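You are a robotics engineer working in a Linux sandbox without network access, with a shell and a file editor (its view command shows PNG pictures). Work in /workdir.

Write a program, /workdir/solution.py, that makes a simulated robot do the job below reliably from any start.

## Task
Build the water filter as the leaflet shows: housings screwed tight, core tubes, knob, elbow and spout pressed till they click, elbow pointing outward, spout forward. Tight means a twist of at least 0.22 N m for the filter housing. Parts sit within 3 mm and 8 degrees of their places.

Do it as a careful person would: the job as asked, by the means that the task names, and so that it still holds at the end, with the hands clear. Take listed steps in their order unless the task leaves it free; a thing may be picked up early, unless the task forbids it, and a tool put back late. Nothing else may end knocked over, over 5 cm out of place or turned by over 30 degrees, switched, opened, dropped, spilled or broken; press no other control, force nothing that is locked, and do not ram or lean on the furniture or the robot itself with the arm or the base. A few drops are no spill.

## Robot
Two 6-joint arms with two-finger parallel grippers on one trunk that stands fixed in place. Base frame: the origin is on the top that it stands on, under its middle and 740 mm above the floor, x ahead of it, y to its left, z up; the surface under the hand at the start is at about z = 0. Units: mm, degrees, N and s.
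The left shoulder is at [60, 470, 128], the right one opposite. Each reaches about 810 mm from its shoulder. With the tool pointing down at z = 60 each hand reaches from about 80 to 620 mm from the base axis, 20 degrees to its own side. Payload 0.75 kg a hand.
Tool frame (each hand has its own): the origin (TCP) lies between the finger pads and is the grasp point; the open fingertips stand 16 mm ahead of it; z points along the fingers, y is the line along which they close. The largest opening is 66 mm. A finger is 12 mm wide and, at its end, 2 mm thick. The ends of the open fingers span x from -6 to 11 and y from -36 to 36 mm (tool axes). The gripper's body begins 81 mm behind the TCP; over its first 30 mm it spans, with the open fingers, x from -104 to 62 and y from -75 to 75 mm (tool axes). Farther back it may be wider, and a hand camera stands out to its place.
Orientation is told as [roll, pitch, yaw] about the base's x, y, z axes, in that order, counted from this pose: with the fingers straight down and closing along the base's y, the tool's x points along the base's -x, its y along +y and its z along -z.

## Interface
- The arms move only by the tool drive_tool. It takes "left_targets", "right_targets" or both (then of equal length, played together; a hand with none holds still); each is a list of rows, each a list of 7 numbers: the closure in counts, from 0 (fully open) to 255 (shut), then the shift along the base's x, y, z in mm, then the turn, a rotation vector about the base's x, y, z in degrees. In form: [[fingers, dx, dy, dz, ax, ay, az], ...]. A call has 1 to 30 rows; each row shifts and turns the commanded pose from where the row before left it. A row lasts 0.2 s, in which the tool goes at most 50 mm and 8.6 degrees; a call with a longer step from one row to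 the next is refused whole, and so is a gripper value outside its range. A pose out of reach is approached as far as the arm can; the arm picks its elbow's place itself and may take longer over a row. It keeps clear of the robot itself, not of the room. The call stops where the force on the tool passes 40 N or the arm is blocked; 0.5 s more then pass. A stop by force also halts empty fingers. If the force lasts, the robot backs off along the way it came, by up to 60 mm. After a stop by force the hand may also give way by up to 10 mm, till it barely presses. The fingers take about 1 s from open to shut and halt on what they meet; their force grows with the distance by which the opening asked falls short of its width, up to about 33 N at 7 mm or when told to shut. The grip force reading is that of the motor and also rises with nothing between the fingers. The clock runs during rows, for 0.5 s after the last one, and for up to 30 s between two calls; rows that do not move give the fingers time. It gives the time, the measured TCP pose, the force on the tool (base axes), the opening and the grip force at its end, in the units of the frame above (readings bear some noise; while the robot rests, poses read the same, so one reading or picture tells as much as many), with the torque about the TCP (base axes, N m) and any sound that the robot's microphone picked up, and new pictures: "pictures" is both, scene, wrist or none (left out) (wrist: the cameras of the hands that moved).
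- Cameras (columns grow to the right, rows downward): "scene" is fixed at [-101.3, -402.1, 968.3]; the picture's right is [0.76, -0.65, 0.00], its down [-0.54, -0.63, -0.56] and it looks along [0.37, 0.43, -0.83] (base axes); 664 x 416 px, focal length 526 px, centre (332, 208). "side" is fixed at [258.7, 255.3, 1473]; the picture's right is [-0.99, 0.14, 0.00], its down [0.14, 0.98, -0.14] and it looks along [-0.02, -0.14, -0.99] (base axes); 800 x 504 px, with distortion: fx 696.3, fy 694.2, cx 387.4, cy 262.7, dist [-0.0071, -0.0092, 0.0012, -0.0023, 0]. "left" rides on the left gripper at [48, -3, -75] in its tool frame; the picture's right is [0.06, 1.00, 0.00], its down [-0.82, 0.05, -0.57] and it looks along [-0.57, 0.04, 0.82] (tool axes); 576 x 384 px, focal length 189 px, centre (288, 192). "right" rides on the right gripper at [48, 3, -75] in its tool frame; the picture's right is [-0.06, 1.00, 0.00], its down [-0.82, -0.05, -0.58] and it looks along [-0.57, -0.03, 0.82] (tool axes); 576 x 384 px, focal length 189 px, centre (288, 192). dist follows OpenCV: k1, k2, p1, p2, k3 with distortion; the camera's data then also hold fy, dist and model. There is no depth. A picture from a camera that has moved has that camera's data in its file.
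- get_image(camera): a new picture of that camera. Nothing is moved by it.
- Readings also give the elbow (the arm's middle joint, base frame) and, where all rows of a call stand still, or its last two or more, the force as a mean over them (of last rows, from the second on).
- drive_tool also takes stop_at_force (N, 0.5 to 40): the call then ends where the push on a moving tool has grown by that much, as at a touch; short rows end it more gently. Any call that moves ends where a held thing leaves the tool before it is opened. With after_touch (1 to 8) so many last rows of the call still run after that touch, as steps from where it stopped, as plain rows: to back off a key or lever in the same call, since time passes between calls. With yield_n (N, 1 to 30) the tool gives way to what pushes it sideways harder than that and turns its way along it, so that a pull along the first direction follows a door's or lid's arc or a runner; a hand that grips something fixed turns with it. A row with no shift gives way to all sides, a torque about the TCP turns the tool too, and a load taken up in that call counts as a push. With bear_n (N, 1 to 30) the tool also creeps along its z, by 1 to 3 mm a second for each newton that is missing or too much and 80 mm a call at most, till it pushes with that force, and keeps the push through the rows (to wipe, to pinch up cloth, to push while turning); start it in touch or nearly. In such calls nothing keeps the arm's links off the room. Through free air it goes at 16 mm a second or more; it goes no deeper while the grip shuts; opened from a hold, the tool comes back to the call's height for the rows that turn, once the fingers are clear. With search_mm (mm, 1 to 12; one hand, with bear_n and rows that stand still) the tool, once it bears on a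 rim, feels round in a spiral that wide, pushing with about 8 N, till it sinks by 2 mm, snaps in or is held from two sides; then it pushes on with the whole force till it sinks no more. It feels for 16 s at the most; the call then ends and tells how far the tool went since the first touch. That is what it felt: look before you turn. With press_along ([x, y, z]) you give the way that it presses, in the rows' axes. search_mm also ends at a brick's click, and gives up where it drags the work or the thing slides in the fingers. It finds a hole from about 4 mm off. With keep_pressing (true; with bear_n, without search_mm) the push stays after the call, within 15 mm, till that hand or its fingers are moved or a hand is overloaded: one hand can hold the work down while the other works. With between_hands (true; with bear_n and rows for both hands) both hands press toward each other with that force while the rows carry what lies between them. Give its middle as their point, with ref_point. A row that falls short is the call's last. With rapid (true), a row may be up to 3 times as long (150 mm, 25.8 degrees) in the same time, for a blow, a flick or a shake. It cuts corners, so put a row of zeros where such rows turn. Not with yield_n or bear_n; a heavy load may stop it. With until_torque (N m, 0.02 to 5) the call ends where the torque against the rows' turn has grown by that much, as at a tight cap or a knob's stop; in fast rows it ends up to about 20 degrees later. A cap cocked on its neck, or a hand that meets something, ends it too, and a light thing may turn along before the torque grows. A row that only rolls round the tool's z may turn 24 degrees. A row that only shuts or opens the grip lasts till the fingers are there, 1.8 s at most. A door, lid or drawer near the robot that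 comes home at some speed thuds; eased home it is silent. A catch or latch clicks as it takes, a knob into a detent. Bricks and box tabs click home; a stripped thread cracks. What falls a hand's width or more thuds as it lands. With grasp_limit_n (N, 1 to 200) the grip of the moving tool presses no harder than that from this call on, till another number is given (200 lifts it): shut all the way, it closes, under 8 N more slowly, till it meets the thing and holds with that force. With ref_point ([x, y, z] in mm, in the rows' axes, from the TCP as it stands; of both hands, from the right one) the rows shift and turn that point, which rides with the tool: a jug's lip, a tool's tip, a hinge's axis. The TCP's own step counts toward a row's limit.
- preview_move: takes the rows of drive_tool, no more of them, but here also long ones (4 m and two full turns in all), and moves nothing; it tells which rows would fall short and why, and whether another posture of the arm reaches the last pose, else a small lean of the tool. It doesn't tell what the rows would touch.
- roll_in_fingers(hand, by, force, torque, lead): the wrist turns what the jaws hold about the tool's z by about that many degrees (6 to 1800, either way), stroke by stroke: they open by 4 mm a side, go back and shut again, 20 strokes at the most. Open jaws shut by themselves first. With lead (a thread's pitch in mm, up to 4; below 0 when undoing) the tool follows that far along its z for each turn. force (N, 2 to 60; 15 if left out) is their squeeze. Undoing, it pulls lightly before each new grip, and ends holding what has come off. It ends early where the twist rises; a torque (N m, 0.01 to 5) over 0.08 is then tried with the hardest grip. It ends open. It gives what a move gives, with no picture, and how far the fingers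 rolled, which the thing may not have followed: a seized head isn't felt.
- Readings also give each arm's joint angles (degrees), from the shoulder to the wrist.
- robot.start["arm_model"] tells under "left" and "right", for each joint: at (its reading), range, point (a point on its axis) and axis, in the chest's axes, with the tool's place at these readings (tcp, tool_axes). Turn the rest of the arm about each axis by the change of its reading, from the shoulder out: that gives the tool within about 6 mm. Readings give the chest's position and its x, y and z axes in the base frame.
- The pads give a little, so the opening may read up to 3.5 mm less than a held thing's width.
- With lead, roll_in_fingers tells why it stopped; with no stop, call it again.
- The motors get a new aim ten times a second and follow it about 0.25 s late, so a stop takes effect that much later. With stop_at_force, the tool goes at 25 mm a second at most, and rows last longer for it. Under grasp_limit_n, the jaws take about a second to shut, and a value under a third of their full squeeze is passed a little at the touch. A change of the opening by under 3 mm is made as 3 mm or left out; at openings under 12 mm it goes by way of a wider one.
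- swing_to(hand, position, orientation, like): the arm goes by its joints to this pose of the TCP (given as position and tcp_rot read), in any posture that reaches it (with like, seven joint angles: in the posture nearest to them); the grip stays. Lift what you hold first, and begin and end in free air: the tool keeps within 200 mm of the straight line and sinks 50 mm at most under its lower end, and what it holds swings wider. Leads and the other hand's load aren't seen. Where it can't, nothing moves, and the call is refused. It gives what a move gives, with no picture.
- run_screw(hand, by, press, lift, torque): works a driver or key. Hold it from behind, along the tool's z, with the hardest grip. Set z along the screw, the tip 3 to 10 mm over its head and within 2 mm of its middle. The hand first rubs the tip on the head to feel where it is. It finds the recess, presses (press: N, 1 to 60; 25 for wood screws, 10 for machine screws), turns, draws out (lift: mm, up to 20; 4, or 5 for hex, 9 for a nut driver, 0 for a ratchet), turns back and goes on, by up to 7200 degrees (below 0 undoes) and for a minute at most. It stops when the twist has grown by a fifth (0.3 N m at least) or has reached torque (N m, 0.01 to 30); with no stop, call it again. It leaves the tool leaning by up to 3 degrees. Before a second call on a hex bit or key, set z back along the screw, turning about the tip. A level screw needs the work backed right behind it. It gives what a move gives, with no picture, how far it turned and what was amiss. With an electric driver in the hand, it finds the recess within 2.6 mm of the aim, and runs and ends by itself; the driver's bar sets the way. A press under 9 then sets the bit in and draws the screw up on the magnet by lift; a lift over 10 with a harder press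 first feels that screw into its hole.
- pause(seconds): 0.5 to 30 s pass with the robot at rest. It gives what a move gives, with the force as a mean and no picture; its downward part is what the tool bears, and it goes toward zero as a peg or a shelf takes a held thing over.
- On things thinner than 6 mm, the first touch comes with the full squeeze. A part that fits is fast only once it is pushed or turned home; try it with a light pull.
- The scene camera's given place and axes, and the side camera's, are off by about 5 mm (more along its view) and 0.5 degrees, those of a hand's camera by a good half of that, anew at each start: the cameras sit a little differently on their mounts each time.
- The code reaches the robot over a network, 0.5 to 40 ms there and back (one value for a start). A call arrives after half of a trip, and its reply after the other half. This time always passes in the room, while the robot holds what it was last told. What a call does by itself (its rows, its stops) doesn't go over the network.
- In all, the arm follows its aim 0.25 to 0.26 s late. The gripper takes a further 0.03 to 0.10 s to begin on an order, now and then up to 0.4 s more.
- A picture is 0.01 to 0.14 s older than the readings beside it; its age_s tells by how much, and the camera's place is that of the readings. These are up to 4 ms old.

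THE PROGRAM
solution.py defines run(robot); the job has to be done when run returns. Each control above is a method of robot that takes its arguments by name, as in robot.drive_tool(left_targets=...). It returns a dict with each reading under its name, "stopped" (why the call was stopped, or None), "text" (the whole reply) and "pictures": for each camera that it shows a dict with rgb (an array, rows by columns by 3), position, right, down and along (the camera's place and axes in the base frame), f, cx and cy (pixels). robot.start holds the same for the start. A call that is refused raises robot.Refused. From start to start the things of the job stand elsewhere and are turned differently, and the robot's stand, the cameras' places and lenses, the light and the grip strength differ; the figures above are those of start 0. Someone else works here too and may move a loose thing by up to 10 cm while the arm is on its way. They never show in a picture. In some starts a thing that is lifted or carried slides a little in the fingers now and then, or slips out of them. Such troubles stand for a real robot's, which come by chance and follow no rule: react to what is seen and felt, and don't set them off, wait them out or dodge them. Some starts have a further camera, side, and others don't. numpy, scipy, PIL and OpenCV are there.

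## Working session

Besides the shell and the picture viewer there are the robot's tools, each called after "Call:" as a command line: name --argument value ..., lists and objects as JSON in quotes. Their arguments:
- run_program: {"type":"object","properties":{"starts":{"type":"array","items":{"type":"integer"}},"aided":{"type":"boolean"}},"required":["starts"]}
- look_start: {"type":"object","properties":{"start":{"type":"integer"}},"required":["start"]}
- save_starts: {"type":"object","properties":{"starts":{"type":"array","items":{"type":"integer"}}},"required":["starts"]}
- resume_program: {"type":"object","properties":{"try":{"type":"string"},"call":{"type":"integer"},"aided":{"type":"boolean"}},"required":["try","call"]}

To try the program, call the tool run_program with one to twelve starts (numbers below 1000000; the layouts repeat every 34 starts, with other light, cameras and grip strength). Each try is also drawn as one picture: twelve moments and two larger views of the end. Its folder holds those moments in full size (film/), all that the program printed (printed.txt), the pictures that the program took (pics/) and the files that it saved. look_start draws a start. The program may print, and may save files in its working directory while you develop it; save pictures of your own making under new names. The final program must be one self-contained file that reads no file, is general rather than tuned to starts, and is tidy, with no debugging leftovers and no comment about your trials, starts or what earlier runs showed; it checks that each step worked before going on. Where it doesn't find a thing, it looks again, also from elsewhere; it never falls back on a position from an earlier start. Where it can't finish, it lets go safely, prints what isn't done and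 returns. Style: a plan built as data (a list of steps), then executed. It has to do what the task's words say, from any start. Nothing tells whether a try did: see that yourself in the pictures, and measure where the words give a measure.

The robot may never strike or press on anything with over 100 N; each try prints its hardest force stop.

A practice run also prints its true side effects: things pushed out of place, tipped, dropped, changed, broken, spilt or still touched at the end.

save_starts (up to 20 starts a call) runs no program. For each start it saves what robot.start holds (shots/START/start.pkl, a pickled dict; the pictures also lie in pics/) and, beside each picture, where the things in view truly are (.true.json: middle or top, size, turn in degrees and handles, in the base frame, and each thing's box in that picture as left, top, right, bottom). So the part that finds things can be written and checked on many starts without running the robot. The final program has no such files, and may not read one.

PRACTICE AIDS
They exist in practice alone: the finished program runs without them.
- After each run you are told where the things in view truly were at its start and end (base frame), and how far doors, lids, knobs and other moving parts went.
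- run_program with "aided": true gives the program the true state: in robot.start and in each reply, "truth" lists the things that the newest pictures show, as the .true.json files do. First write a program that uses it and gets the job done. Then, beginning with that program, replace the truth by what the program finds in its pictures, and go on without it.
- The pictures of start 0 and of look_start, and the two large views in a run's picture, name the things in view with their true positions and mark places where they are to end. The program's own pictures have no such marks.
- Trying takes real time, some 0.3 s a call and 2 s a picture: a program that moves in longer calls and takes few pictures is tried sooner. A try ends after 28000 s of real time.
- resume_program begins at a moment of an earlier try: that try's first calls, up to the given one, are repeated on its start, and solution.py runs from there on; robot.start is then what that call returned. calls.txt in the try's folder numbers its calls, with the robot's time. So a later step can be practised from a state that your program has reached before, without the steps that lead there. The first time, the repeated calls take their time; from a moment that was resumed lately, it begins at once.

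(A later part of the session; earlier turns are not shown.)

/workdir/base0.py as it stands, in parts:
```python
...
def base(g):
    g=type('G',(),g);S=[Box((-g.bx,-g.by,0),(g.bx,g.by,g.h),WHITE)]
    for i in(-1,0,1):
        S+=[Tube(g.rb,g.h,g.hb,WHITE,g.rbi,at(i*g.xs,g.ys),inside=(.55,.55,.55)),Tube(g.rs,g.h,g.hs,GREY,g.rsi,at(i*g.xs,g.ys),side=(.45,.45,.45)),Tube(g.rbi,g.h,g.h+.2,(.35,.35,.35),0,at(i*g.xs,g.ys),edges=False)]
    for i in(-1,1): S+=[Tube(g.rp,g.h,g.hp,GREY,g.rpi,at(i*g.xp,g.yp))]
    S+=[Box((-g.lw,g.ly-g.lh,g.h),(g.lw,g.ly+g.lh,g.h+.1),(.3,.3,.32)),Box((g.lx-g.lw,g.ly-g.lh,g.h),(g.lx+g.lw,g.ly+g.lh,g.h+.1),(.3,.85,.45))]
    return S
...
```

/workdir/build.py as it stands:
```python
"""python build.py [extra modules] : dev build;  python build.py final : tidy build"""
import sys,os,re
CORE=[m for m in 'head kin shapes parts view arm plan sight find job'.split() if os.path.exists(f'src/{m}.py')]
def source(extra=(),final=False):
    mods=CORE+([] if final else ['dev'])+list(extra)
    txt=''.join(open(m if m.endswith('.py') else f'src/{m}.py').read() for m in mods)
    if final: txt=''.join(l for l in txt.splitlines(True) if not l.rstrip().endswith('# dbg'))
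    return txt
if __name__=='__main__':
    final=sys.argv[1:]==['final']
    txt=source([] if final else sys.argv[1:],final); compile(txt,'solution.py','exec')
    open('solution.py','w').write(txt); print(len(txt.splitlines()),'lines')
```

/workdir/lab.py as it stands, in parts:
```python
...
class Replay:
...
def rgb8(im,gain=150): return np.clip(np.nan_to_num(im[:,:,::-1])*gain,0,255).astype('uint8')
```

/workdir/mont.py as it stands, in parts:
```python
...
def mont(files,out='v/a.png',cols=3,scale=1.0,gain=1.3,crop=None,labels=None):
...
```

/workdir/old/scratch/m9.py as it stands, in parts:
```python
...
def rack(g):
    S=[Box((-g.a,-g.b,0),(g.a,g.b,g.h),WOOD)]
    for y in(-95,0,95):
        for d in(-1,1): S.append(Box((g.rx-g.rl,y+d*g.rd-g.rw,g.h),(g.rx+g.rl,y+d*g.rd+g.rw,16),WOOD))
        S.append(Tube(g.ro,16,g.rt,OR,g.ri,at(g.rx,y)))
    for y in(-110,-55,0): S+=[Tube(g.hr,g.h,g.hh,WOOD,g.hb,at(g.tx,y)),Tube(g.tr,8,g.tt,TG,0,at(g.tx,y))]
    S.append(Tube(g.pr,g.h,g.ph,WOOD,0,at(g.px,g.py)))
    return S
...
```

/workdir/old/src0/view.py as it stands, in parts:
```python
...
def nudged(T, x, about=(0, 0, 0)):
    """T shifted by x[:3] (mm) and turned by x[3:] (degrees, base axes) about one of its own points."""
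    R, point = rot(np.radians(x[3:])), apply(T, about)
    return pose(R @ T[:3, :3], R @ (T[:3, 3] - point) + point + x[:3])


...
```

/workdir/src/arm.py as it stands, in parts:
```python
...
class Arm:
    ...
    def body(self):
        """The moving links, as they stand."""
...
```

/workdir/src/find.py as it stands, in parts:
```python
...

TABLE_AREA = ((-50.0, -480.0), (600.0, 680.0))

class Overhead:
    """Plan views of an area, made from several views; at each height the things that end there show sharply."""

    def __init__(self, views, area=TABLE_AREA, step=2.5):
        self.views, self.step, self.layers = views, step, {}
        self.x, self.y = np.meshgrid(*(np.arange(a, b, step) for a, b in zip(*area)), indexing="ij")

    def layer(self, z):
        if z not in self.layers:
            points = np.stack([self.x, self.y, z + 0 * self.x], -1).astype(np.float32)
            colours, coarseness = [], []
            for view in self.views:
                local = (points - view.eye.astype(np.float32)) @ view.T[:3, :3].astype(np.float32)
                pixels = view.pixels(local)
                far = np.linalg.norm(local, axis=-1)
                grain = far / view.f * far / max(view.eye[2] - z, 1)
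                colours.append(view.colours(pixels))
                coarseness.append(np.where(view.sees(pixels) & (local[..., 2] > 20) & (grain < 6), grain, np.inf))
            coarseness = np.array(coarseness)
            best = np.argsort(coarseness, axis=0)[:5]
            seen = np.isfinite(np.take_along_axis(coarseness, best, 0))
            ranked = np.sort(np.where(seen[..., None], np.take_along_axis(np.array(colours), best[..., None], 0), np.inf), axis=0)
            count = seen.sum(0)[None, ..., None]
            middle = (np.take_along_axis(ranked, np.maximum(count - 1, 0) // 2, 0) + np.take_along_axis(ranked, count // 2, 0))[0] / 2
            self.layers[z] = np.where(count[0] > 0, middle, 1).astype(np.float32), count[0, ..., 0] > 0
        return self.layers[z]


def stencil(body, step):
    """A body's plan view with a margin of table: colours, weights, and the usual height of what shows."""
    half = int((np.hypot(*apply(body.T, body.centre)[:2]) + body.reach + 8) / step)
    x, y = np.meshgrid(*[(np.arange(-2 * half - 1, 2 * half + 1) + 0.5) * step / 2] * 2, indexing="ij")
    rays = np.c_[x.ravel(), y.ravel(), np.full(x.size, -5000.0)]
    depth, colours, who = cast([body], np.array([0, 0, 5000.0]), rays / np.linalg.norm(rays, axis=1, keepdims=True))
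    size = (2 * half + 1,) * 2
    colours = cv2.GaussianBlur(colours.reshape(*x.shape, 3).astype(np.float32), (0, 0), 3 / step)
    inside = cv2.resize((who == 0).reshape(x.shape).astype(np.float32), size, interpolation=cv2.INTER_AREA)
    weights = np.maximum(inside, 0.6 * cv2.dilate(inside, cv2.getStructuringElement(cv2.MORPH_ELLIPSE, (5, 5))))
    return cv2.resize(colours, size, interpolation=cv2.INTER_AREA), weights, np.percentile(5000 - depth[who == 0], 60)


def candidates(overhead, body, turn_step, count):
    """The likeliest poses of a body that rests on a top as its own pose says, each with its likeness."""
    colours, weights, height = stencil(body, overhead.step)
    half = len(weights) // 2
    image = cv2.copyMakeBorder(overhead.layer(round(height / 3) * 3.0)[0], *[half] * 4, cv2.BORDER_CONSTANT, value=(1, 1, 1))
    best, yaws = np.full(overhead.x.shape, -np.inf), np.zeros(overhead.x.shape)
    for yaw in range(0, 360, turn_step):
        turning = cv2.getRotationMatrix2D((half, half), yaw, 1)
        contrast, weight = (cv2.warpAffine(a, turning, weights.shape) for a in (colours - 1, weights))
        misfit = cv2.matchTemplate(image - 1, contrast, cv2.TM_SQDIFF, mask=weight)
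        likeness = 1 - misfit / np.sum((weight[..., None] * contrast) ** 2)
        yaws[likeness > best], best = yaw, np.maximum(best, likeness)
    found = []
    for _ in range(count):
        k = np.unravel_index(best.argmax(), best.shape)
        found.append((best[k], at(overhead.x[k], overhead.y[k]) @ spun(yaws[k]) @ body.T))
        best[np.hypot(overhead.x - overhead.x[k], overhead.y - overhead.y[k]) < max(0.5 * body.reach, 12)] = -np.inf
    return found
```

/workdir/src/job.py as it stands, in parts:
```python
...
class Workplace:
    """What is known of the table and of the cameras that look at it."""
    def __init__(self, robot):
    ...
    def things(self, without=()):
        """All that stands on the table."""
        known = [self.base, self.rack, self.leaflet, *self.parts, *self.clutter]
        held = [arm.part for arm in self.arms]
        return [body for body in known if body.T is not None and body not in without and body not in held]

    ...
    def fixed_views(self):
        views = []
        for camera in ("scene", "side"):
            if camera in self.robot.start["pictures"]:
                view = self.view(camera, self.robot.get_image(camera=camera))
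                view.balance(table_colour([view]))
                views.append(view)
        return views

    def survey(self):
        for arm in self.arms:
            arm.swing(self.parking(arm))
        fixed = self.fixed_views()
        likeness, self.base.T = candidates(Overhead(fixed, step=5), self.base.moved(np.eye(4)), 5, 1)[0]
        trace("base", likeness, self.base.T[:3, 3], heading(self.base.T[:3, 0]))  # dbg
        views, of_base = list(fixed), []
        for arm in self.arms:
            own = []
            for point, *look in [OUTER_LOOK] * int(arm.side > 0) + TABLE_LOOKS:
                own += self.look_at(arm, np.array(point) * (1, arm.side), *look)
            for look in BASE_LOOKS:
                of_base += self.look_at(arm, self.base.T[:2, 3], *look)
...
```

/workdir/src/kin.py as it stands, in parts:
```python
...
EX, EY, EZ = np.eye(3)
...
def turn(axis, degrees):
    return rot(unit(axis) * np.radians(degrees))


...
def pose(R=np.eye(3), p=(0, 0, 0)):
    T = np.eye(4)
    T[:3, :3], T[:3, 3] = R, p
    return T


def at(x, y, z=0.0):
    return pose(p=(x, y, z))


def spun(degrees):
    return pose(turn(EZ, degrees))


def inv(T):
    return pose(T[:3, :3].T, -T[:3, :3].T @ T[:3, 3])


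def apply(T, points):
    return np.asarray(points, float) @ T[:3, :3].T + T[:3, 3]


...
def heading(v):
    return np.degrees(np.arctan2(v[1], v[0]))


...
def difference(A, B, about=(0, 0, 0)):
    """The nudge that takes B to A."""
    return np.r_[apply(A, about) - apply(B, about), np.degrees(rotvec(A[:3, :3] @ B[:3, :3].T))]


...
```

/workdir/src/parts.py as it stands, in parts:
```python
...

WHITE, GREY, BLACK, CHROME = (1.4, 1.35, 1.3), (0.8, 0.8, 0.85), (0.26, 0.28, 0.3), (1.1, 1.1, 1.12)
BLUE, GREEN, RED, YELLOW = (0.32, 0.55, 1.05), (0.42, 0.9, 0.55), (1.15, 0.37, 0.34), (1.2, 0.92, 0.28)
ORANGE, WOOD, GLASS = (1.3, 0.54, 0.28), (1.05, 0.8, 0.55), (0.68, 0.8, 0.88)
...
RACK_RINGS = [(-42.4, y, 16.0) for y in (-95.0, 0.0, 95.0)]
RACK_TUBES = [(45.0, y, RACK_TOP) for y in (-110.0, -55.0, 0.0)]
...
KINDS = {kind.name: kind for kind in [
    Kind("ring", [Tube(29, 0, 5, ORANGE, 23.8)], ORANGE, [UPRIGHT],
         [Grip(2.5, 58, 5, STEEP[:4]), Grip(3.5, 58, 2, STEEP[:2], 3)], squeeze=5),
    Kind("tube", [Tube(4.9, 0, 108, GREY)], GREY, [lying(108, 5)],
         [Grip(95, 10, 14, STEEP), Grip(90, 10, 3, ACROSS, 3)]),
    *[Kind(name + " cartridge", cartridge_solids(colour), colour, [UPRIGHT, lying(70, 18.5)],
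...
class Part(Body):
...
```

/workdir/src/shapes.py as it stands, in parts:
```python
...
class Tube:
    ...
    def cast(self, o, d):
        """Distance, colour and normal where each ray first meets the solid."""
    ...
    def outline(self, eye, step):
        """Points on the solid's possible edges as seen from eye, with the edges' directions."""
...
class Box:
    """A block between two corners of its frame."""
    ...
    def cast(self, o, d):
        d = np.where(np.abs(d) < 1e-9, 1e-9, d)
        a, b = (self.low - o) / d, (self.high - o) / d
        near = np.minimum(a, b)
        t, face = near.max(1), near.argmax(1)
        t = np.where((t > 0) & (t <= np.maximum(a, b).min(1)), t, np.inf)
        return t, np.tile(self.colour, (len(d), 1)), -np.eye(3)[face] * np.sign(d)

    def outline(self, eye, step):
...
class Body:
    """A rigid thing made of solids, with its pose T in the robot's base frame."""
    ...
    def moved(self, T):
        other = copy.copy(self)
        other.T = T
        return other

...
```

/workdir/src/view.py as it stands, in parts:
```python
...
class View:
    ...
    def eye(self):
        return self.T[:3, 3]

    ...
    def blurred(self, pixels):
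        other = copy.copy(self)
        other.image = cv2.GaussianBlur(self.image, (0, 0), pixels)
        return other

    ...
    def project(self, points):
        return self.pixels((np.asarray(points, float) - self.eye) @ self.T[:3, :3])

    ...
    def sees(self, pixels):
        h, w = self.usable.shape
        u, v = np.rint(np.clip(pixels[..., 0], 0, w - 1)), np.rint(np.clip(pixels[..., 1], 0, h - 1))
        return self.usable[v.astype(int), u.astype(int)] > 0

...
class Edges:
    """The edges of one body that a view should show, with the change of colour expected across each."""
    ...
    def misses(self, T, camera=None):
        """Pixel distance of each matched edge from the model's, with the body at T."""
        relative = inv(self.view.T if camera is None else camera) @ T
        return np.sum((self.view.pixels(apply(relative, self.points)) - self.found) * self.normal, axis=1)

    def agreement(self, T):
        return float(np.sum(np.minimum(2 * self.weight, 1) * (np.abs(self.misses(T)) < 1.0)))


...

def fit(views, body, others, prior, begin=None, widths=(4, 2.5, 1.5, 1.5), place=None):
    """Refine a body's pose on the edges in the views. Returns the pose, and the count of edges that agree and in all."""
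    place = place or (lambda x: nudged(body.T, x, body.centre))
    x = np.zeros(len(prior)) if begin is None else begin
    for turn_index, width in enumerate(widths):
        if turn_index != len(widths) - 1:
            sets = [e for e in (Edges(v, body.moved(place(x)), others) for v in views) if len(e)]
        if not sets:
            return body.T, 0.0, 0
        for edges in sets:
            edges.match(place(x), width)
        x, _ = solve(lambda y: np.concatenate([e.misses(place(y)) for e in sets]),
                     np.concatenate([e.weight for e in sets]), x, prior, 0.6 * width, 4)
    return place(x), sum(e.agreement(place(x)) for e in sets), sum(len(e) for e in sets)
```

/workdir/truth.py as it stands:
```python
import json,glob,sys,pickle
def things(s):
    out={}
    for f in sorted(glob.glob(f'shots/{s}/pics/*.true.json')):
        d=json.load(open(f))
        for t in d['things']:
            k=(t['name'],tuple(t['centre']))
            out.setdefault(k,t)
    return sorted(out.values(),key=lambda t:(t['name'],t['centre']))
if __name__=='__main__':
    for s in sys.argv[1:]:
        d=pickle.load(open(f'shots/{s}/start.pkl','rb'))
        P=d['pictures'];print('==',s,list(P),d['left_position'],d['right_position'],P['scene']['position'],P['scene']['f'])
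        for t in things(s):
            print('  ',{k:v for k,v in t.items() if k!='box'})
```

View /workdir/v/a.png

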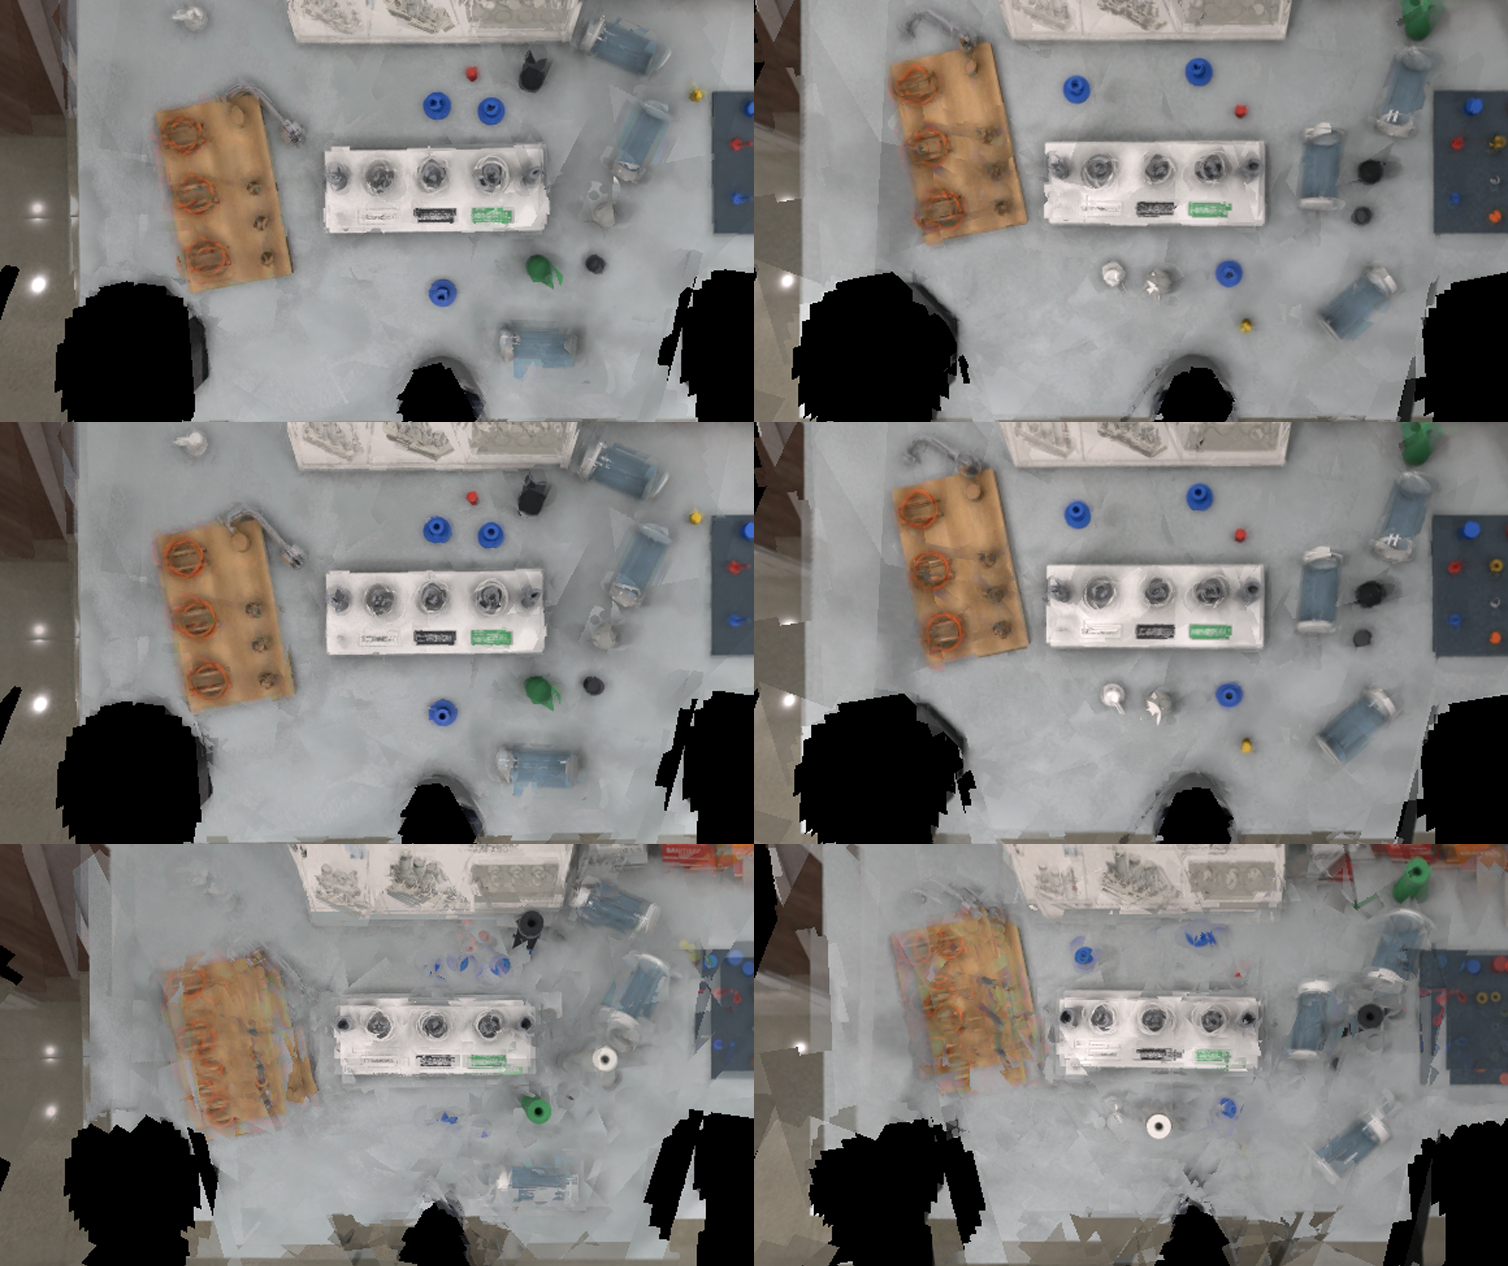

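```bash
cd /workdir; python - <<'E'
s=open('src/find.py').read()
s=s.replace("TABLE_AREA = ((-50.0, -480.0), (600.0, 680.0))","TABLE_AREA = ((-30.0, -470.0), (620.0, 660.0))")
s=s.replace('''    def __init__(self, views, area=TABLE_AREA, step=2.5):
        self.views, self.step, self.layers = views, step, {}
''','''    def __init__(self, views, area=TABLE_AREA, step=2.5):
        self.views, self.step, self.layers, self.known = views, step, {}, []
''')
s=s.replace('''        return self.layers[z]
''','''        return self.layers[z]

    def under(self, body, margin):
        """Where the body stands, or within a margin of it."""
        covered = np.zeros(self.x.shape, np.uint8)
        for solid in body.solids:
            corners = apply(body.T @ solid.frame, solid.outline(np.zeros(3), 6.0)[0])[:, :2]
            cells = np.rint((corners - (self.x[0, 0], self.y[0, 0])) / self.step).astype(np.int32)
            cv2.fillConvexPoly(covered, cv2.convexHull(cells[:, ::-1].copy()), 1)
        size = 2 * int(margin / self.step) + 1
        return cv2.dilate(covered, cv2.getStructuringElement(cv2.MORPH_ELLIPSE, (size, size))) > 0

    def explain(self, body, margin=3.0):
        """From now on, take what looks like this body in its place for bare table."""
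        self.known.append((self.under(body, margin), body.name))

    def unexplained(self, z):
        image = self.layer(z)[0].copy()
        hue = image / np.maximum(image.mean(-1, keepdims=True), 0.05)
        for covered, name in self.known:
            if name == "rack":
                covered = covered & (np.linalg.norm(hue - np.divide(WOOD, np.mean(WOOD)), axis=-1) < 0.27)
            image[covered] = 1
        return image
''')
s=s.replace("def candidates(overhead, body, turn_step, count):","def candidates(overhead, body, turns, count):")
s=s.replace("overhead.layer(round(height / 3) * 3.0)[0]","overhead.unexplained(round(height / 3) * 3.0)")
s=s.replace("for yaw in range(0, 360, turn_step):","for yaw in turns:")
s+='''

def nearest_views(views, body, count):
    """The views that show a body largest."""
    middle, ranked = apply(body.T, body.centre), []
    around = middle + 0.6 * body.reach * np.vstack([np.zeros(3), np.eye(3), -np.eye(3)])
    for view in views:
        share = np.mean(view.sees(view.project(around)))
        if share > 0.5 and (middle - view.eye) @ view.T[:3, 2] > 20:
            ranked.append((np.linalg.norm(middle - view.eye) / view.f / share ** 2, len(ranked), view))
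    return [view for _, _, view in sorted(ranked)[:count]]


def examine(views, body, others, prior=(4, 4, 0.7, 0.3, 0.3, 6)):
    """Fit a guessed pose to the views that show it best. Returns the share of its edges that they bear out, and the pose."""
    near = [other for other in others if np.linalg.norm(apply(other.T, other.centre) - body.T[:3, 3]) < other.reach + 150]
    T, agreed, count = fit(nearest_views(views, body, 4), body, near, prior, widths=(4, 2.5, 2), slack=1.3)
    return agreed / (count + 12), T
'''
open('src/find.py','w').write(s)
s=open('src/view.py').read()
s=s.replace('''    def agreement(self, T):
        return float(np.sum(np.minimum(2 * self.weight, 1) * (np.abs(self.misses(T)) < 1.0)))''','''    def agreement(self, T, slack):
        return float(np.sum(np.minimum(2 * self.weight, 1) * (np.abs(self.misses(T)) < slack)))''')
s=s.replace("widths=(4, 2.5, 1.5, 1.5), place=None):","widths=(4, 2.5, 1.5, 1.5), place=None, slack=1.0):")
s=s.replace("e.agreement(place(x))","e.agreement(place(x), slack)")
open('src/view.py','w').write(s)
s=open('src/job.py').read()
s=s.replace("self.base.moved(np.eye(4)), 5, 1)","self.base.moved(np.eye(4)), range(0, 360, 5), 1)")
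s=s.replace('''        return views
''','''        return views
''')
s=s[:s.rindex("        return views")]+'''        for view in fixed:
            T = fit([view], self.base, [], (5, 5, 8, 0.5, 0.5, 0.5), widths=(7, 5, 3, 2, 1.5),
                    place=lambda x: view.T @ inv(nudged(view.T, x)) @ self.base.T)[0]
            view.T = self.base.T @ inv(T) @ view.T
        return views
'''
open('src/job.py','w').write(s)
E
cat > t4.py <<'E'
exec(open('lab.py').read())
ims=[];lab=[]
for s in map(int,sys.argv[1:]):
    w=Workplace(Replay(f'runs/010_start{s}'));V=w.survey()
    t0=time.time();o=Overhead(V);coarse=Overhead(V,step=5)
    o.explain(w.base);coarse.explain(w.base)
    print('=====',s)
    L,T=candidates(coarse,w.rack.moved(np.eye(4)),range(0,180,5),1)[0]
    R=[examine(V,w.rack.moved(T@spun(a)),[w.base]) for a in(0,180)];w.rack.T=max(R,key=lambda r:r[0])[1]
    print('rack',round(L,2),[round(r[0],2) for r in R],w.rack.T[:3,3],heading(w.rack.T[:3,0]))
    o.explain(w.rack);coarse.explain(w.rack)
    L,T=candidates(coarse,Body('foot',[Box((0,-215,0),(40,215,6),(1.25,1.2,1.15))],np.eye(4)),range(-15,16,3),1)[0]
    sc,w.leaflet.T=examine(V,w.leaflet.moved(T),[],(8,8,.5,.2,2,3));print('leaflet',round(L,2),round(sc,2),T[:3,3],w.leaflet.T[:3,3],heading(w.leaflet.T[:3,0]))
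    o.explain(w.leaflet)
    for n,P in(('ring',RACK_RINGS),('tube',RACK_TUBES)):
        for p in P:
            b=Part(KINDS[n],w.rack.T@at(*p));sc,T=examine(V,b,w.things());print(' ',n,round(sc,2),difference(T,b.T)[:3],end='');b.T=T;w.parts.append(b)
        print()
    for n,k in KINDS.items():
        if n in('ring','tube'):continue
        out=[]
        for ri,rest in enumerate(k.rests):
            turns=[0] if k.round and rest[2,2]>.9 else range(0,360,10)
            for L,T in candidates(o,Part(k,rest),turns,4 if n in('disc','housing') else 2):
                if L<.05: continue
                sc,T2=examine(V,Part(k,T),w.things());c=apply(T2,Part(k).centre)
                out.append(f'r{ri} {L:.2f} {sc:.2f} ({c[0]:.0f},{c[1]:.0f})')
        print(n,' | '.join(out))
    print(time.time()-t0)
E
python t4.py 0 18
```

```text
===== 0
rack 0.73 [0.47, 0.78] [300.9  332.62   1.23] -79.33573204439001
leaflet 0.73 0.11 [ 40. 135.   0.] [ 40.07 135.17   0.53] 15.51498487328329
  ring 0.74 [-0.03 -0.9  -0.43]  ring 0.66 [ 0.39 -0.66  0.04]  ring 0.66 [-0.39  0.15  0.66]
  tube 0.81 [-0.19 -0.46 -0.49]  tube 0.85 [1.08 0.19 0.09]  tube 0.83 [0.89 0.19 0.32]
white cartridge r0 0.82 0.23 (584,-136) | r0 0.81 0.29 (576,157) | r1 0.74 0.00 (2,-372) | r1 0.69 0.02 (11,181)
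black cartridge r0 0.89 0.89 (476,-138) | r0 0.83 0.15 (396,-447) | r1 0.94 0.17 (478,-139) | r1 0.90 0.06 (392,641)
green cartridge r0 0.71 0.77 (188,-150) | r0 0.69 0.18 (355,-295) | r1 0.85 0.14 (187,-149) | r1 0.80 0.21 (504,-292)
disc r0 0.91 0.86 (429,-77) | r0 0.89 0.88 (437,6) | r0 0.67 0.13 (365,-302) | r0 0.67 0.16 (404,-321)
housing r0 0.81 0.78 (514,-273) | r0 0.80 0.74 (378,-307) | r0 0.70 0.80 (71,-153) | r0 0.59 0.11 (286,-190) | r1 0.91 0.30 (561,-4) | r1 0.89 0.25 (591,-101) | r1 0.88 0.23 (553,99) | r1 0.88 0.22 (537,168)
strainer r0 0.58 0.73 (452,-392) | r0 0.49 0.10 (613,-462) | r1 0.64 0.47 (453,-391) | r1 0.55 0.23 (617,-462)
valve r0 0.79 0.85 (483,-47) | r0 0.77 0.15 (614,-462) | r1 0.87 0.40 (482,-47) | r1 0.73 0.19 (617,-461)
knob r0 0.92 0.86 (192,-238) | r0 0.84 0.16 (604,-225)
elbow r0 0.90 0.10 (-17,-377) | r0 0.87 0.20 (542,88)
spout r0 0.25 0.07 (97,27) | r0 0.21 0.12 (181,-14) | r1 0.25 0.13 (130,9) | r1 0.21 0.02 (218,-7) | r2 0.52 0.08 (483,-399) | r2 0.51 0.13 (108,-144)
14.122847557067871
===== 18
rack 0.65 [0.44, 0.77] [378.43 363.78   1.61] -78.67387835888134
leaflet 0.77 0.09 [135. 230.   0.] [133.22 225.94   0.03] -14.387588253787609
  ring 0.49 [ 0.26  0.17 -0.07]  ring 0.5 [-1.82 -0.62 -0.16]  ring 0.68 [-0.11  0.22  1.41]
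  tube 0.78 [ 0.42  0.47 -0.15]  tube 0.69 [-0.84 -0.58 -0.12]  tube 0.74 [ 0.06 -0.58  0.02]
white cartridge r0 0.85 0.18 (597,165) | r0 0.85 0.31 (563,262) | r1 0.71 0.19 (590,281) | r1 0.69 0.03 (-1,301)
black cartridge r0 0.86 0.20 (603,-164) | r0 0.86 0.83 (334,-269) | r1 0.96 0.19 (334,-267) | r1 0.91 0.13 (411,-449)
green cartridge r0 0.70 0.15 (129,-225) | r0 0.70 0.10 (353,-173) | r1 0.81 0.10 (460,-313) | r1 0.80 0.14 (310,-185)
disc r0 0.94 0.83 (178,-52) | r0 0.92 0.86 (462,183) | r0 0.86 0.87 (489,-6) | r0 0.65 0.14 (140,-267)
housing r0 0.83 0.69 (132,-240) | r0 0.75 0.72 (332,-185) | r0 0.65 0.68 (450,-319) | r0 0.58 0.06 (340,613) | r1 0.89 0.25 (553,148) | r1 0.88 0.22 (596,-41) | r1 0.86 0.19 (555,33) | r1 0.86 0.17 (542,202)
strainer r0 0.64 0.63 (99,-78) | r0 0.42 0.00 (20,615) | r1 0.63 0.42 (98,-79) | r1 0.50 0.08 (15,618)
valve r0 0.78 0.85 (427,-69) | r0 0.60 0.12 (482,440) | r1 0.87 0.50 (427,-67) | r1 0.61 0.19 (618,-462)
knob r0 0.90 0.82 (266,-257) | r0 0.86 0.24 (444,-379)
elbow r0 0.88 0.10 (609,289) | r0 0.88 0.12 (162,586)
spout r0 0.25 0.07 (646,391) | r0 0.24 0.02 (454,-110) | r1 0.24 0.09 (655,353) | r1 0.22 0.03 (453,-115) | r2 0.58 0.01 (52,-216) | r2 0.57 0.04 (193,-93)
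14.947136878967285
```

```bash
cd /workdir; python - <<'E'
s=open('src/find.py').read()
i=s.index('def stencil');j=s.index('def nearest_views')
s=s[:i]+'''def stencil(body, step):
    """A body's plan view with a margin of table: colours, weights, and the usual height of what shows."""
    half = int((np.hypot(*apply(body.T, body.centre)[:2]) + body.reach + 12) / step)
    x, y = np.meshgrid(*[(np.arange(-2 * half - 1, 2 * half + 1) + 0.5) * step / 2] * 2, indexing="ij")
    rays = np.c_[x.ravel(), y.ravel(), np.full(x.size, -5000.0)]
    depth, colours, who = cast([body], np.array([0, 0, 5000.0]), rays / np.linalg.norm(rays, axis=1, keepdims=True))
    size = (2 * half + 1,) * 2
    colours = cv2.GaussianBlur(colours.reshape(*x.shape, 3).astype(np.float32), (0, 0), 3 / step)
    inside = cv2.resize((who == 0).reshape(x.shape).astype(np.float32), size, interpolation=cv2.INTER_AREA)
    weights = cv2.dilate(inside, cv2.getStructuringElement(cv2.MORPH_ELLIPSE, (7, 7)))
    return cv2.resize(colours, size, interpolation=cv2.INTER_AREA), weights / weights.sum(), np.percentile(5000 - depth[who == 0], 60)


def candidates(overhead, body, turns, count):
    """The likeliest poses of a body that rests on a top as its own pose says, each with its likeness."""
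    colours, weights, height = stencil(body, overhead.step)
    half, image = len(weights) // 2, overhead.unexplained(round(height / 3) * 3.0)
    usual = np.tensordot(weights, colours, 2)
    energy = np.sum(weights[..., None] * (colours - usual) ** 2)
    powers = np.dstack([image, np.sum(image ** 2, axis=-1)])
    best, yaws = np.full(overhead.x.shape, -np.inf), np.zeros(overhead.x.shape)
    for yaw in turns:
        turning = cv2.getRotationMatrix2D((half, half), yaw, 1)
        pattern, weight = (cv2.warpAffine(a, turning, weights.shape) for a in (weights[..., None] * (colours - usual), weights))
        means = cv2.filter2D(powers, -1, weight / weight.sum())
        shared = sum(cv2.filter2D(image[..., c], -1, pattern[..., c]) for c in range(3))
        spread = means[..., 3] - np.sum(means[..., :3] ** 2, axis=-1) + 0.3 * np.sum((means[..., :3] - usual) ** 2, axis=-1)
        likeness = 2 * shared / (energy + spread)
        yaws[likeness > best], best = yaw, np.maximum(best, likeness)
    found = []
    for _ in range(count):
        k = np.unravel_index(best.argmax(), best.shape)
        found.append((best[k], at(overhead.x[k], overhead.y[k]) @ spun(yaws[k]) @ body.T))
        best[np.hypot(overhead.x - overhead.x[k], overhead.y - overhead.y[k]) < max(0.5 * body.reach, 12)] = -np.inf
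    return found


def sweep(views, body, others, poses):
    """Of many poses near the body's own, the one whose edges the views bear out best."""
    sets = [Edges(view.blurred(1.2), body, others, 4, stride=1.5) for view in views]
    support = [sum(len(edges) * edges.support(some) for edges in sets) for some in np.array_split(poses, len(poses) // 1000 + 1)]
    return poses[np.concatenate(support).argmax()]


def spread(T, xs, ys, yaws=(0,)):
    """A pose shifted over a grid, and turned about its own upright."""
    turned = [pose(turn(EZ, yaw) @ T[:3, :3], T[:3, 3]) for yaw in yaws]
    shifts = np.zeros((len(xs) * len(ys), 1, 4, 4))
    shifts[:, 0, :2, 3] = list(itertools.product(xs, ys))
    return (shifts + turned).reshape(-1, 4, 4)


'''+s[j:]
s=s.replace("        spread = means","        scatter = means").replace("(energy + spread)","(energy + scatter)")
open('src/find.py','w').write(s)
s=open('src/parts.py').read()
s=s.replace("(0.26, 0.28, 0.3), (1.1, 1.1, 1.12)","(0.26, 0.28, 0.3), (0.7, 0.7, 0.72)")
open('src/parts.py','w').write(s)
s=open('t4.py').read()
s=s.replace("L,T=candidates(coarse,Body('foot',[Box((0,-215,0),(40,215,6),(1.25,1.2,1.15))],np.eye(4)),range(-15,16,3),1)[0]","b=w.leaflet.moved(at(545,80));T=sweep(V[:2]+nearest_views(V[2:],b,3),b,[],spread(b.T,range(-90,91,6),range(-300,301,8),range(-10,11,5)))")
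s=s.replace("range(0,360,10)","range(0,360,12)").replace("L<.05","L<.25").replace("if n in('ring','tube'):continue","if n in('ring','tube'):continue\n        t1=time.time()").replace("print(n,' | '","print(n,round(time.time()-t1,1),' | '")
open('t4.py','w').write(s)
E
python t4.py 0 18 | grep -v '^  [rt]'
```

```text
===== 0
rack 0.55 [0.46, 0.78] [300.91 332.61   1.23] -79.31750947305154
leaflet 0.55 0.55 [533.  12.   0.] [533.17   7.64   0.61] 1.216820313955042
white cartridge 2.1 r0 0.69 0.87 (268,-252) | r0 0.56 0.00 (40,-388) | r1 0.69 0.00 (2,-375) | r1 0.51 0.12 (523,-35)
black cartridge 1.7 r0 0.60 0.88 (476,-138) | r0 0.51 0.07 (172,510) | r1 0.80 0.18 (477,-139) | r1 0.69 0.12 (187,-150)
green cartridge 1.7 r0 0.51 0.06 (172,509) | r0 0.49 0.19 (191,-145) | r1 0.75 0.14 (186,-150) | r1 0.60 0.15 (480,-140)
disc 0.4 r0 0.86 0.88 (437,6) | r0 0.85 0.86 (429,-77) | r0 0.83 0.93 (147,-2) | r0 0.46 0.27 (185,-152)
housing 1.8 r0 0.79 0.76 (514,-273) | r0 0.78 0.74 (378,-307) | r0 0.75 0.79 (71,-153) | r0 0.63 0.04 (-31,136) | r1 0.45 0.14 (513,-49) | r1 0.42 0.10 (500,171) | r1 0.42 0.05 (-2,147) | r1 0.41 0.17 (560,-293)
strainer 1.5 r0 0.55 0.85 (483,-47) | r0 0.54 0.73 (452,-392) | r1 0.65 0.38 (482,-47) | r1 0.60 0.52 (453,-393)
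valve 1.1 r0 0.74 0.85 (483,-47) | r0 0.49 0.11 (154,421) | r1 0.84 0.40 (482,-47) | r1 0.58 0.19 (312,390)
knob 0.1 r0 0.79 0.86 (192,-238) | r0 0.64 0.18 (32,364)
elbow 1.6 r0 0.62 0.07 (-10,-382) | r0 0.57 0.62 (564,383)
spout 3.0 r0 0.46 0.14 (268,-214) | r0 0.43 0.14 (115,-219) | r1 0.49 0.19 (267,-250) | r1 0.42 0.21 (77,-198) | r2 0.60 0.20 (563,-233) | r2 0.59 0.00 (-29,556)
17.212613344192505
===== 18
rack 0.46 [0.44, 0.77] [378.43 363.78   1.61] -78.67387835888134
leaflet 0.46 0.72 [539.  76.   0.] [539.63  75.55  -1.75] -0.8419697618056935
white cartridge 2.1 r0 0.69 0.25 (615,-205) | r0 0.61 0.74 (165,56) | r1 0.70 0.17 (532,238) | r1 0.58 0.02 (220,83)
black cartridge 1.7 r0 0.59 0.04 (157,376) | r0 0.58 0.82 (334,-269) | r1 0.83 0.19 (334,-267) | r1 0.72 0.06 (156,379)
green cartridge 1.7 r0 0.49 0.03 (-31,-278) | r0 0.47 0.01 (162,371) | r1 0.61 0.12 (114,-221) | r1 0.60 0.15 (334,-268)
disc 0.4 r0 0.87 0.88 (462,183) | r0 0.86 0.87 (178,-52) | r0 0.84 0.87 (489,-6) | r0 0.46 0.17 (265,-255)
housing 1.8 r0 0.87 0.67 (132,-240) | r0 0.82 0.68 (332,-185) | r0 0.68 0.67 (450,-319) | r0 0.66 0.03 (-29,115) | r1 0.53 0.14 (512,211) | r1 0.48 0.06 (146,524) | r1 0.46 0.05 (246,523) | r1 0.44 0.12 (403,204)
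strainer 1.5 r0 0.52 0.82 (427,-69) | r0 0.47 0.61 (99,-78) | r1 0.65 0.53 (429,-69) | r1 0.59 0.47 (97,-77)
valve 1.1 r0 0.73 0.81 (427,-69) | r0 0.56 0.28 (261,407) | r1 0.84 0.54 (429,-69) | r1 0.56 0.31 (25,379)
knob 0.1 r0 0.71 0.82 (266,-257) | r0 0.55 0.15 (422,-69)
elbow 1.7 r0 0.60 0.77 (174,125) | r0 0.59 0.21 (168,592)
spout 3.2 r0 0.51 0.33 (351,-90) | r0 0.46 0.19 (400,66) | r1 0.49 0.24 (276,-90) | r1 0.43 0.19 (550,-124) | r2 0.57 0.06 (258,-337) | r2 0.56 0.06 (203,28)
17.361820220947266
```

```bash
cd /workdir; cat > t5.py <<'E'
exec(open('lab.py').read())
NM={'white cartridge':'white cartridge','black cartridge':'black cartridge','green cartridge':'green cartridge','top disc':'disc','inlet strainer':'strainer','check valve':'valve','seal ring':'ring','core tube':'tube'}
D={}
def sample(name,V,b):
    for v in nearest_views(V,b,4):
        c=v.project(apply(b.T,b.centre));r=v.f*b.reach/np.linalg.norm(apply(b.T,b.centre)-v.eye)
        g=np.arange(-r,r,1.);U=c+np.stack(np.meshgrid(g,g),-1);_,col,who=cast([b],v.eye,v.rays(U.reshape(-1,2)))
        col=col.reshape(len(g),len(g),3).astype('f4');k=np.ones((3,3));flat=((cv2.dilate(col,k)-cv2.erode(col,k)).max(-1)<.06)&(who.reshape(len(g),-1)==0)&v.sees(U)
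        ob=v.colours(U)
        for key in np.unique(col[flat].round(1),axis=0):
            m=flat&(abs(col.round(1)-key).max(-1)<.01)
            if m.sum()>8: D.setdefault((name,tuple(key.round(1).tolist())),[]).append(np.median(ob[m],0))
for s in (0,6,10,13,18,23,27,30):
    w=Workplace(Replay(f'runs/010_start{s}'));V=w.survey()
    for t in things(s):
        if t['name'] in NM:
            k=KINDS[NM[t['name']]];b=Part(k,at(*t['centre'][:2],t['foot_top_z'][0]));sc,b.T=examine(V,b,[])
            if sc>.5: sample(k.name,V,b)
        if t['name']=='filter housing' and t['centre'][2]<40:
            k=KINDS['housing'];R=[examine(V,Part(k,at(*t['centre'][:2])@spun(t['yaw']+a)@k.rests[0]),[]) for a in(0,90,180,270)];sc,T=max(R,key=lambda r:r[0]);print(s,[round(r[0],2) for r in R],end=';');sample('housing',V,Part(k,T))
print()
for k,v in sorted(D.items()):
    if len(v)>7: print(k[0],np.round(k[1],1),len(v),np.median(v,0),np.std(v,0))
E
python t5.py
```

```text
0 [0.75, 0.13, 0.61, 0.08];0 [0.74, 0.05, 0.52, 0.04];6 [0.74, 0.07, 0.51, 0.06];6 [0.59, 0.06, 0.36, 0.06];10 [0.36, 0.04, 0.43, 0.03];10 [0.67, 0.08, 0.5, 0.05];13 [0.67, 0.04, 0.43, 0.03];18 [0.64, 0.04, 0.43, 0.03];18 [0.71, 0.06, 0.42, 0.05];23 [0.75, 0.06, 0.49, 0.06];23 [0.68, 0.08, 0.44, 0.11];27 [0.06, 0.48, 0.07, 0.65];30 [0.73, 0.07, 0.49, 0.06];
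black cartridge [0.  0.1 0.1] 21 [0.07 0.07 0.08] [0.04 0.04 0.04]
black cartridge [0.2 0.2 0.2] 27 [0.22 0.23 0.23] [0.05 0.04 0.05]
black cartridge [0.3 0.3 0.3] 28 [0.33 0.32 0.34] [0.04 0.04 0.04]
disc [0.1 0.1 0.2] 54 [0.03 0.14 0.37] [0.06 0.09 0.14]
disc [0.2 0.4 0.7] 58 [0.1  0.29 0.66] [0.05 0.06 0.1 ]
disc [0.3 0.5 1. ] 86 [0.32 0.54 1.01] [0.07 0.06 0.09]
green cartridge [0.1 0.2 0.1] 24 [0.07 0.23 0.11] [0.05 0.07 0.06]
green cartridge [0.3 0.6 0.4] 28 [0.31 0.61 0.4 ] [0.16 0.13 0.14]
green cartridge [0.4 0.9 0.5] 28 [0.47 0.89 0.58] [0.06 0.11 0.08]
housing [0.4 0.4 0.4] 10 [1.08 1.06 1.04] [0.16 0.15 0.15]
housing [0.4 0.5 0.6] 9 [0.61 0.67 0.71] [0.16 0.13 0.12]
housing [0.5 0.6 0.6] 9 [0.55 0.65 0.71] [0.07 0.07 0.07]
housing [0.5 0.6 0.7] 25 [0.59 0.68 0.74] [0.06 0.06 0.07]
housing [0.6 0.6 0.7] 19 [0.58 0.67 0.74] [0.05 0.07 0.08]
housing [0.6 0.7 0.7] 43 [0.61 0.7  0.77] [0.06 0.07 0.07]
housing [0.6 0.7 0.8] 52 [0.64 0.74 0.8 ] [0.06 0.06 0.07]
housing [0.6 0.8 0.8] 52 [0.65 0.75 0.81] [0.07 0.07 0.08]
housing [0.7 0.8 0.8] 52 [0.65 0.75 0.81] [0.08 0.08 0.08]
housing [0.7 0.8 0.9] 52 [0.64 0.75 0.81] [0.06 0.07 0.07]
housing [0.9 0.9 0.8] 19 [0.99 0.98 0.97] [0.11 0.11 0.11]
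housing [1.2 1.1 1.1] 13 [1.28 1.27 1.25] [0.11 0.11 0.11]
housing [1.2 1.2 1.1] 21 [1.29 1.28 1.26] [0.19 0.17 0.17]
housing [1.2 1.2 1.2] 9 [1.32 1.3  1.3 ] [0.18 0.17 0.17]
housing [1.3 1.2 1.2] 42 [1.32 1.31 1.28] [0.21 0.2  0.19]
housing [1.3 1.3 1.2] 47 [1.38 1.35 1.34] [0.21 0.19 0.17]
housing [1.3 1.3 1.3] 10 [1.37 1.34 1.32] [0.12 0.12 0.12]
housing [1.4 1.3 1.3] 52 [1.43 1.39 1.37] [0.2  0.18 0.16]
ring [1.3 0.5 0.3] 27 [1.26 0.63 0.38] [0.12 0.06 0.05]
strainer [0.8 0.6 0.2] 22 [0.68 0.55 0.19] [0.14 0.11 0.06]
strainer [1.2 0.9 0.3] 32 [1.41 1.11 0.38] [0.19 0.14 0.08]
tube [0.5 0.5 0.5] 28 [0.59 0.55 0.54] [0.09 0.09 0.1 ]
tube [0.8 0.8 0.8] 17 [0.94 0.93 0.95] [0.08 0.08 0.09]
valve [0.7 0.2 0.2] 23 [0.59 0.23 0.22] [0.12 0.16 0.16]
valve [1.2 0.4 0.3] 28 [1.18 0.41 0.38] [0.11 0.05 0.05]
white cartridge [0.3 0.3 0.2] 23 [0.38 0.37 0.34] [0.09 0.09 0.09]
white cartridge [0.9 0.9 0.8] 28 [0.96 0.94 0.91] [0.1 0.1 0.1]
white cartridge [1.4 1.3 1.3] 28 [1.5  1.46 1.42] [0.1  0.09 0.09]
```

```bash
cd /workdir; cat > t6.py <<'E'
exec(open('lab.py').read())
ims=[];lab=[]
for s in (0,6,10,13,18,23,27,30):
    w=Workplace(Replay(f'runs/010_start{s}'));V=w.survey()
    TV=[]
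    for v in V:
        u=copy.copy(v);g=v.image.mean(-1);e=np.abs(cv2.GaussianBlur(g,(0,0),.7)-cv2.GaussianBlur(g,(0,0),2.5))/cv2.GaussianBlur(g,(0,0),2.5).clip(.5)
        u.image=np.repeat((1-np.clip(6*cv2.GaussianBlur(e,(0,0),1.5),0,.3))[...,None],3,-1);TV.append(u)
    for W in(V,TV):
        im,ok=Overhead(W).layer(12.)
        if W is TV: im=(im-.65)*4
        ims.append(rgb8(im*ok[...,None])[::-1,::-1].copy());lab.append(f'{s}')
mont(ims,cols=4,gain=1,scale=.88,labels=lab)
E
python t6.py
```

```text
(no output)
```

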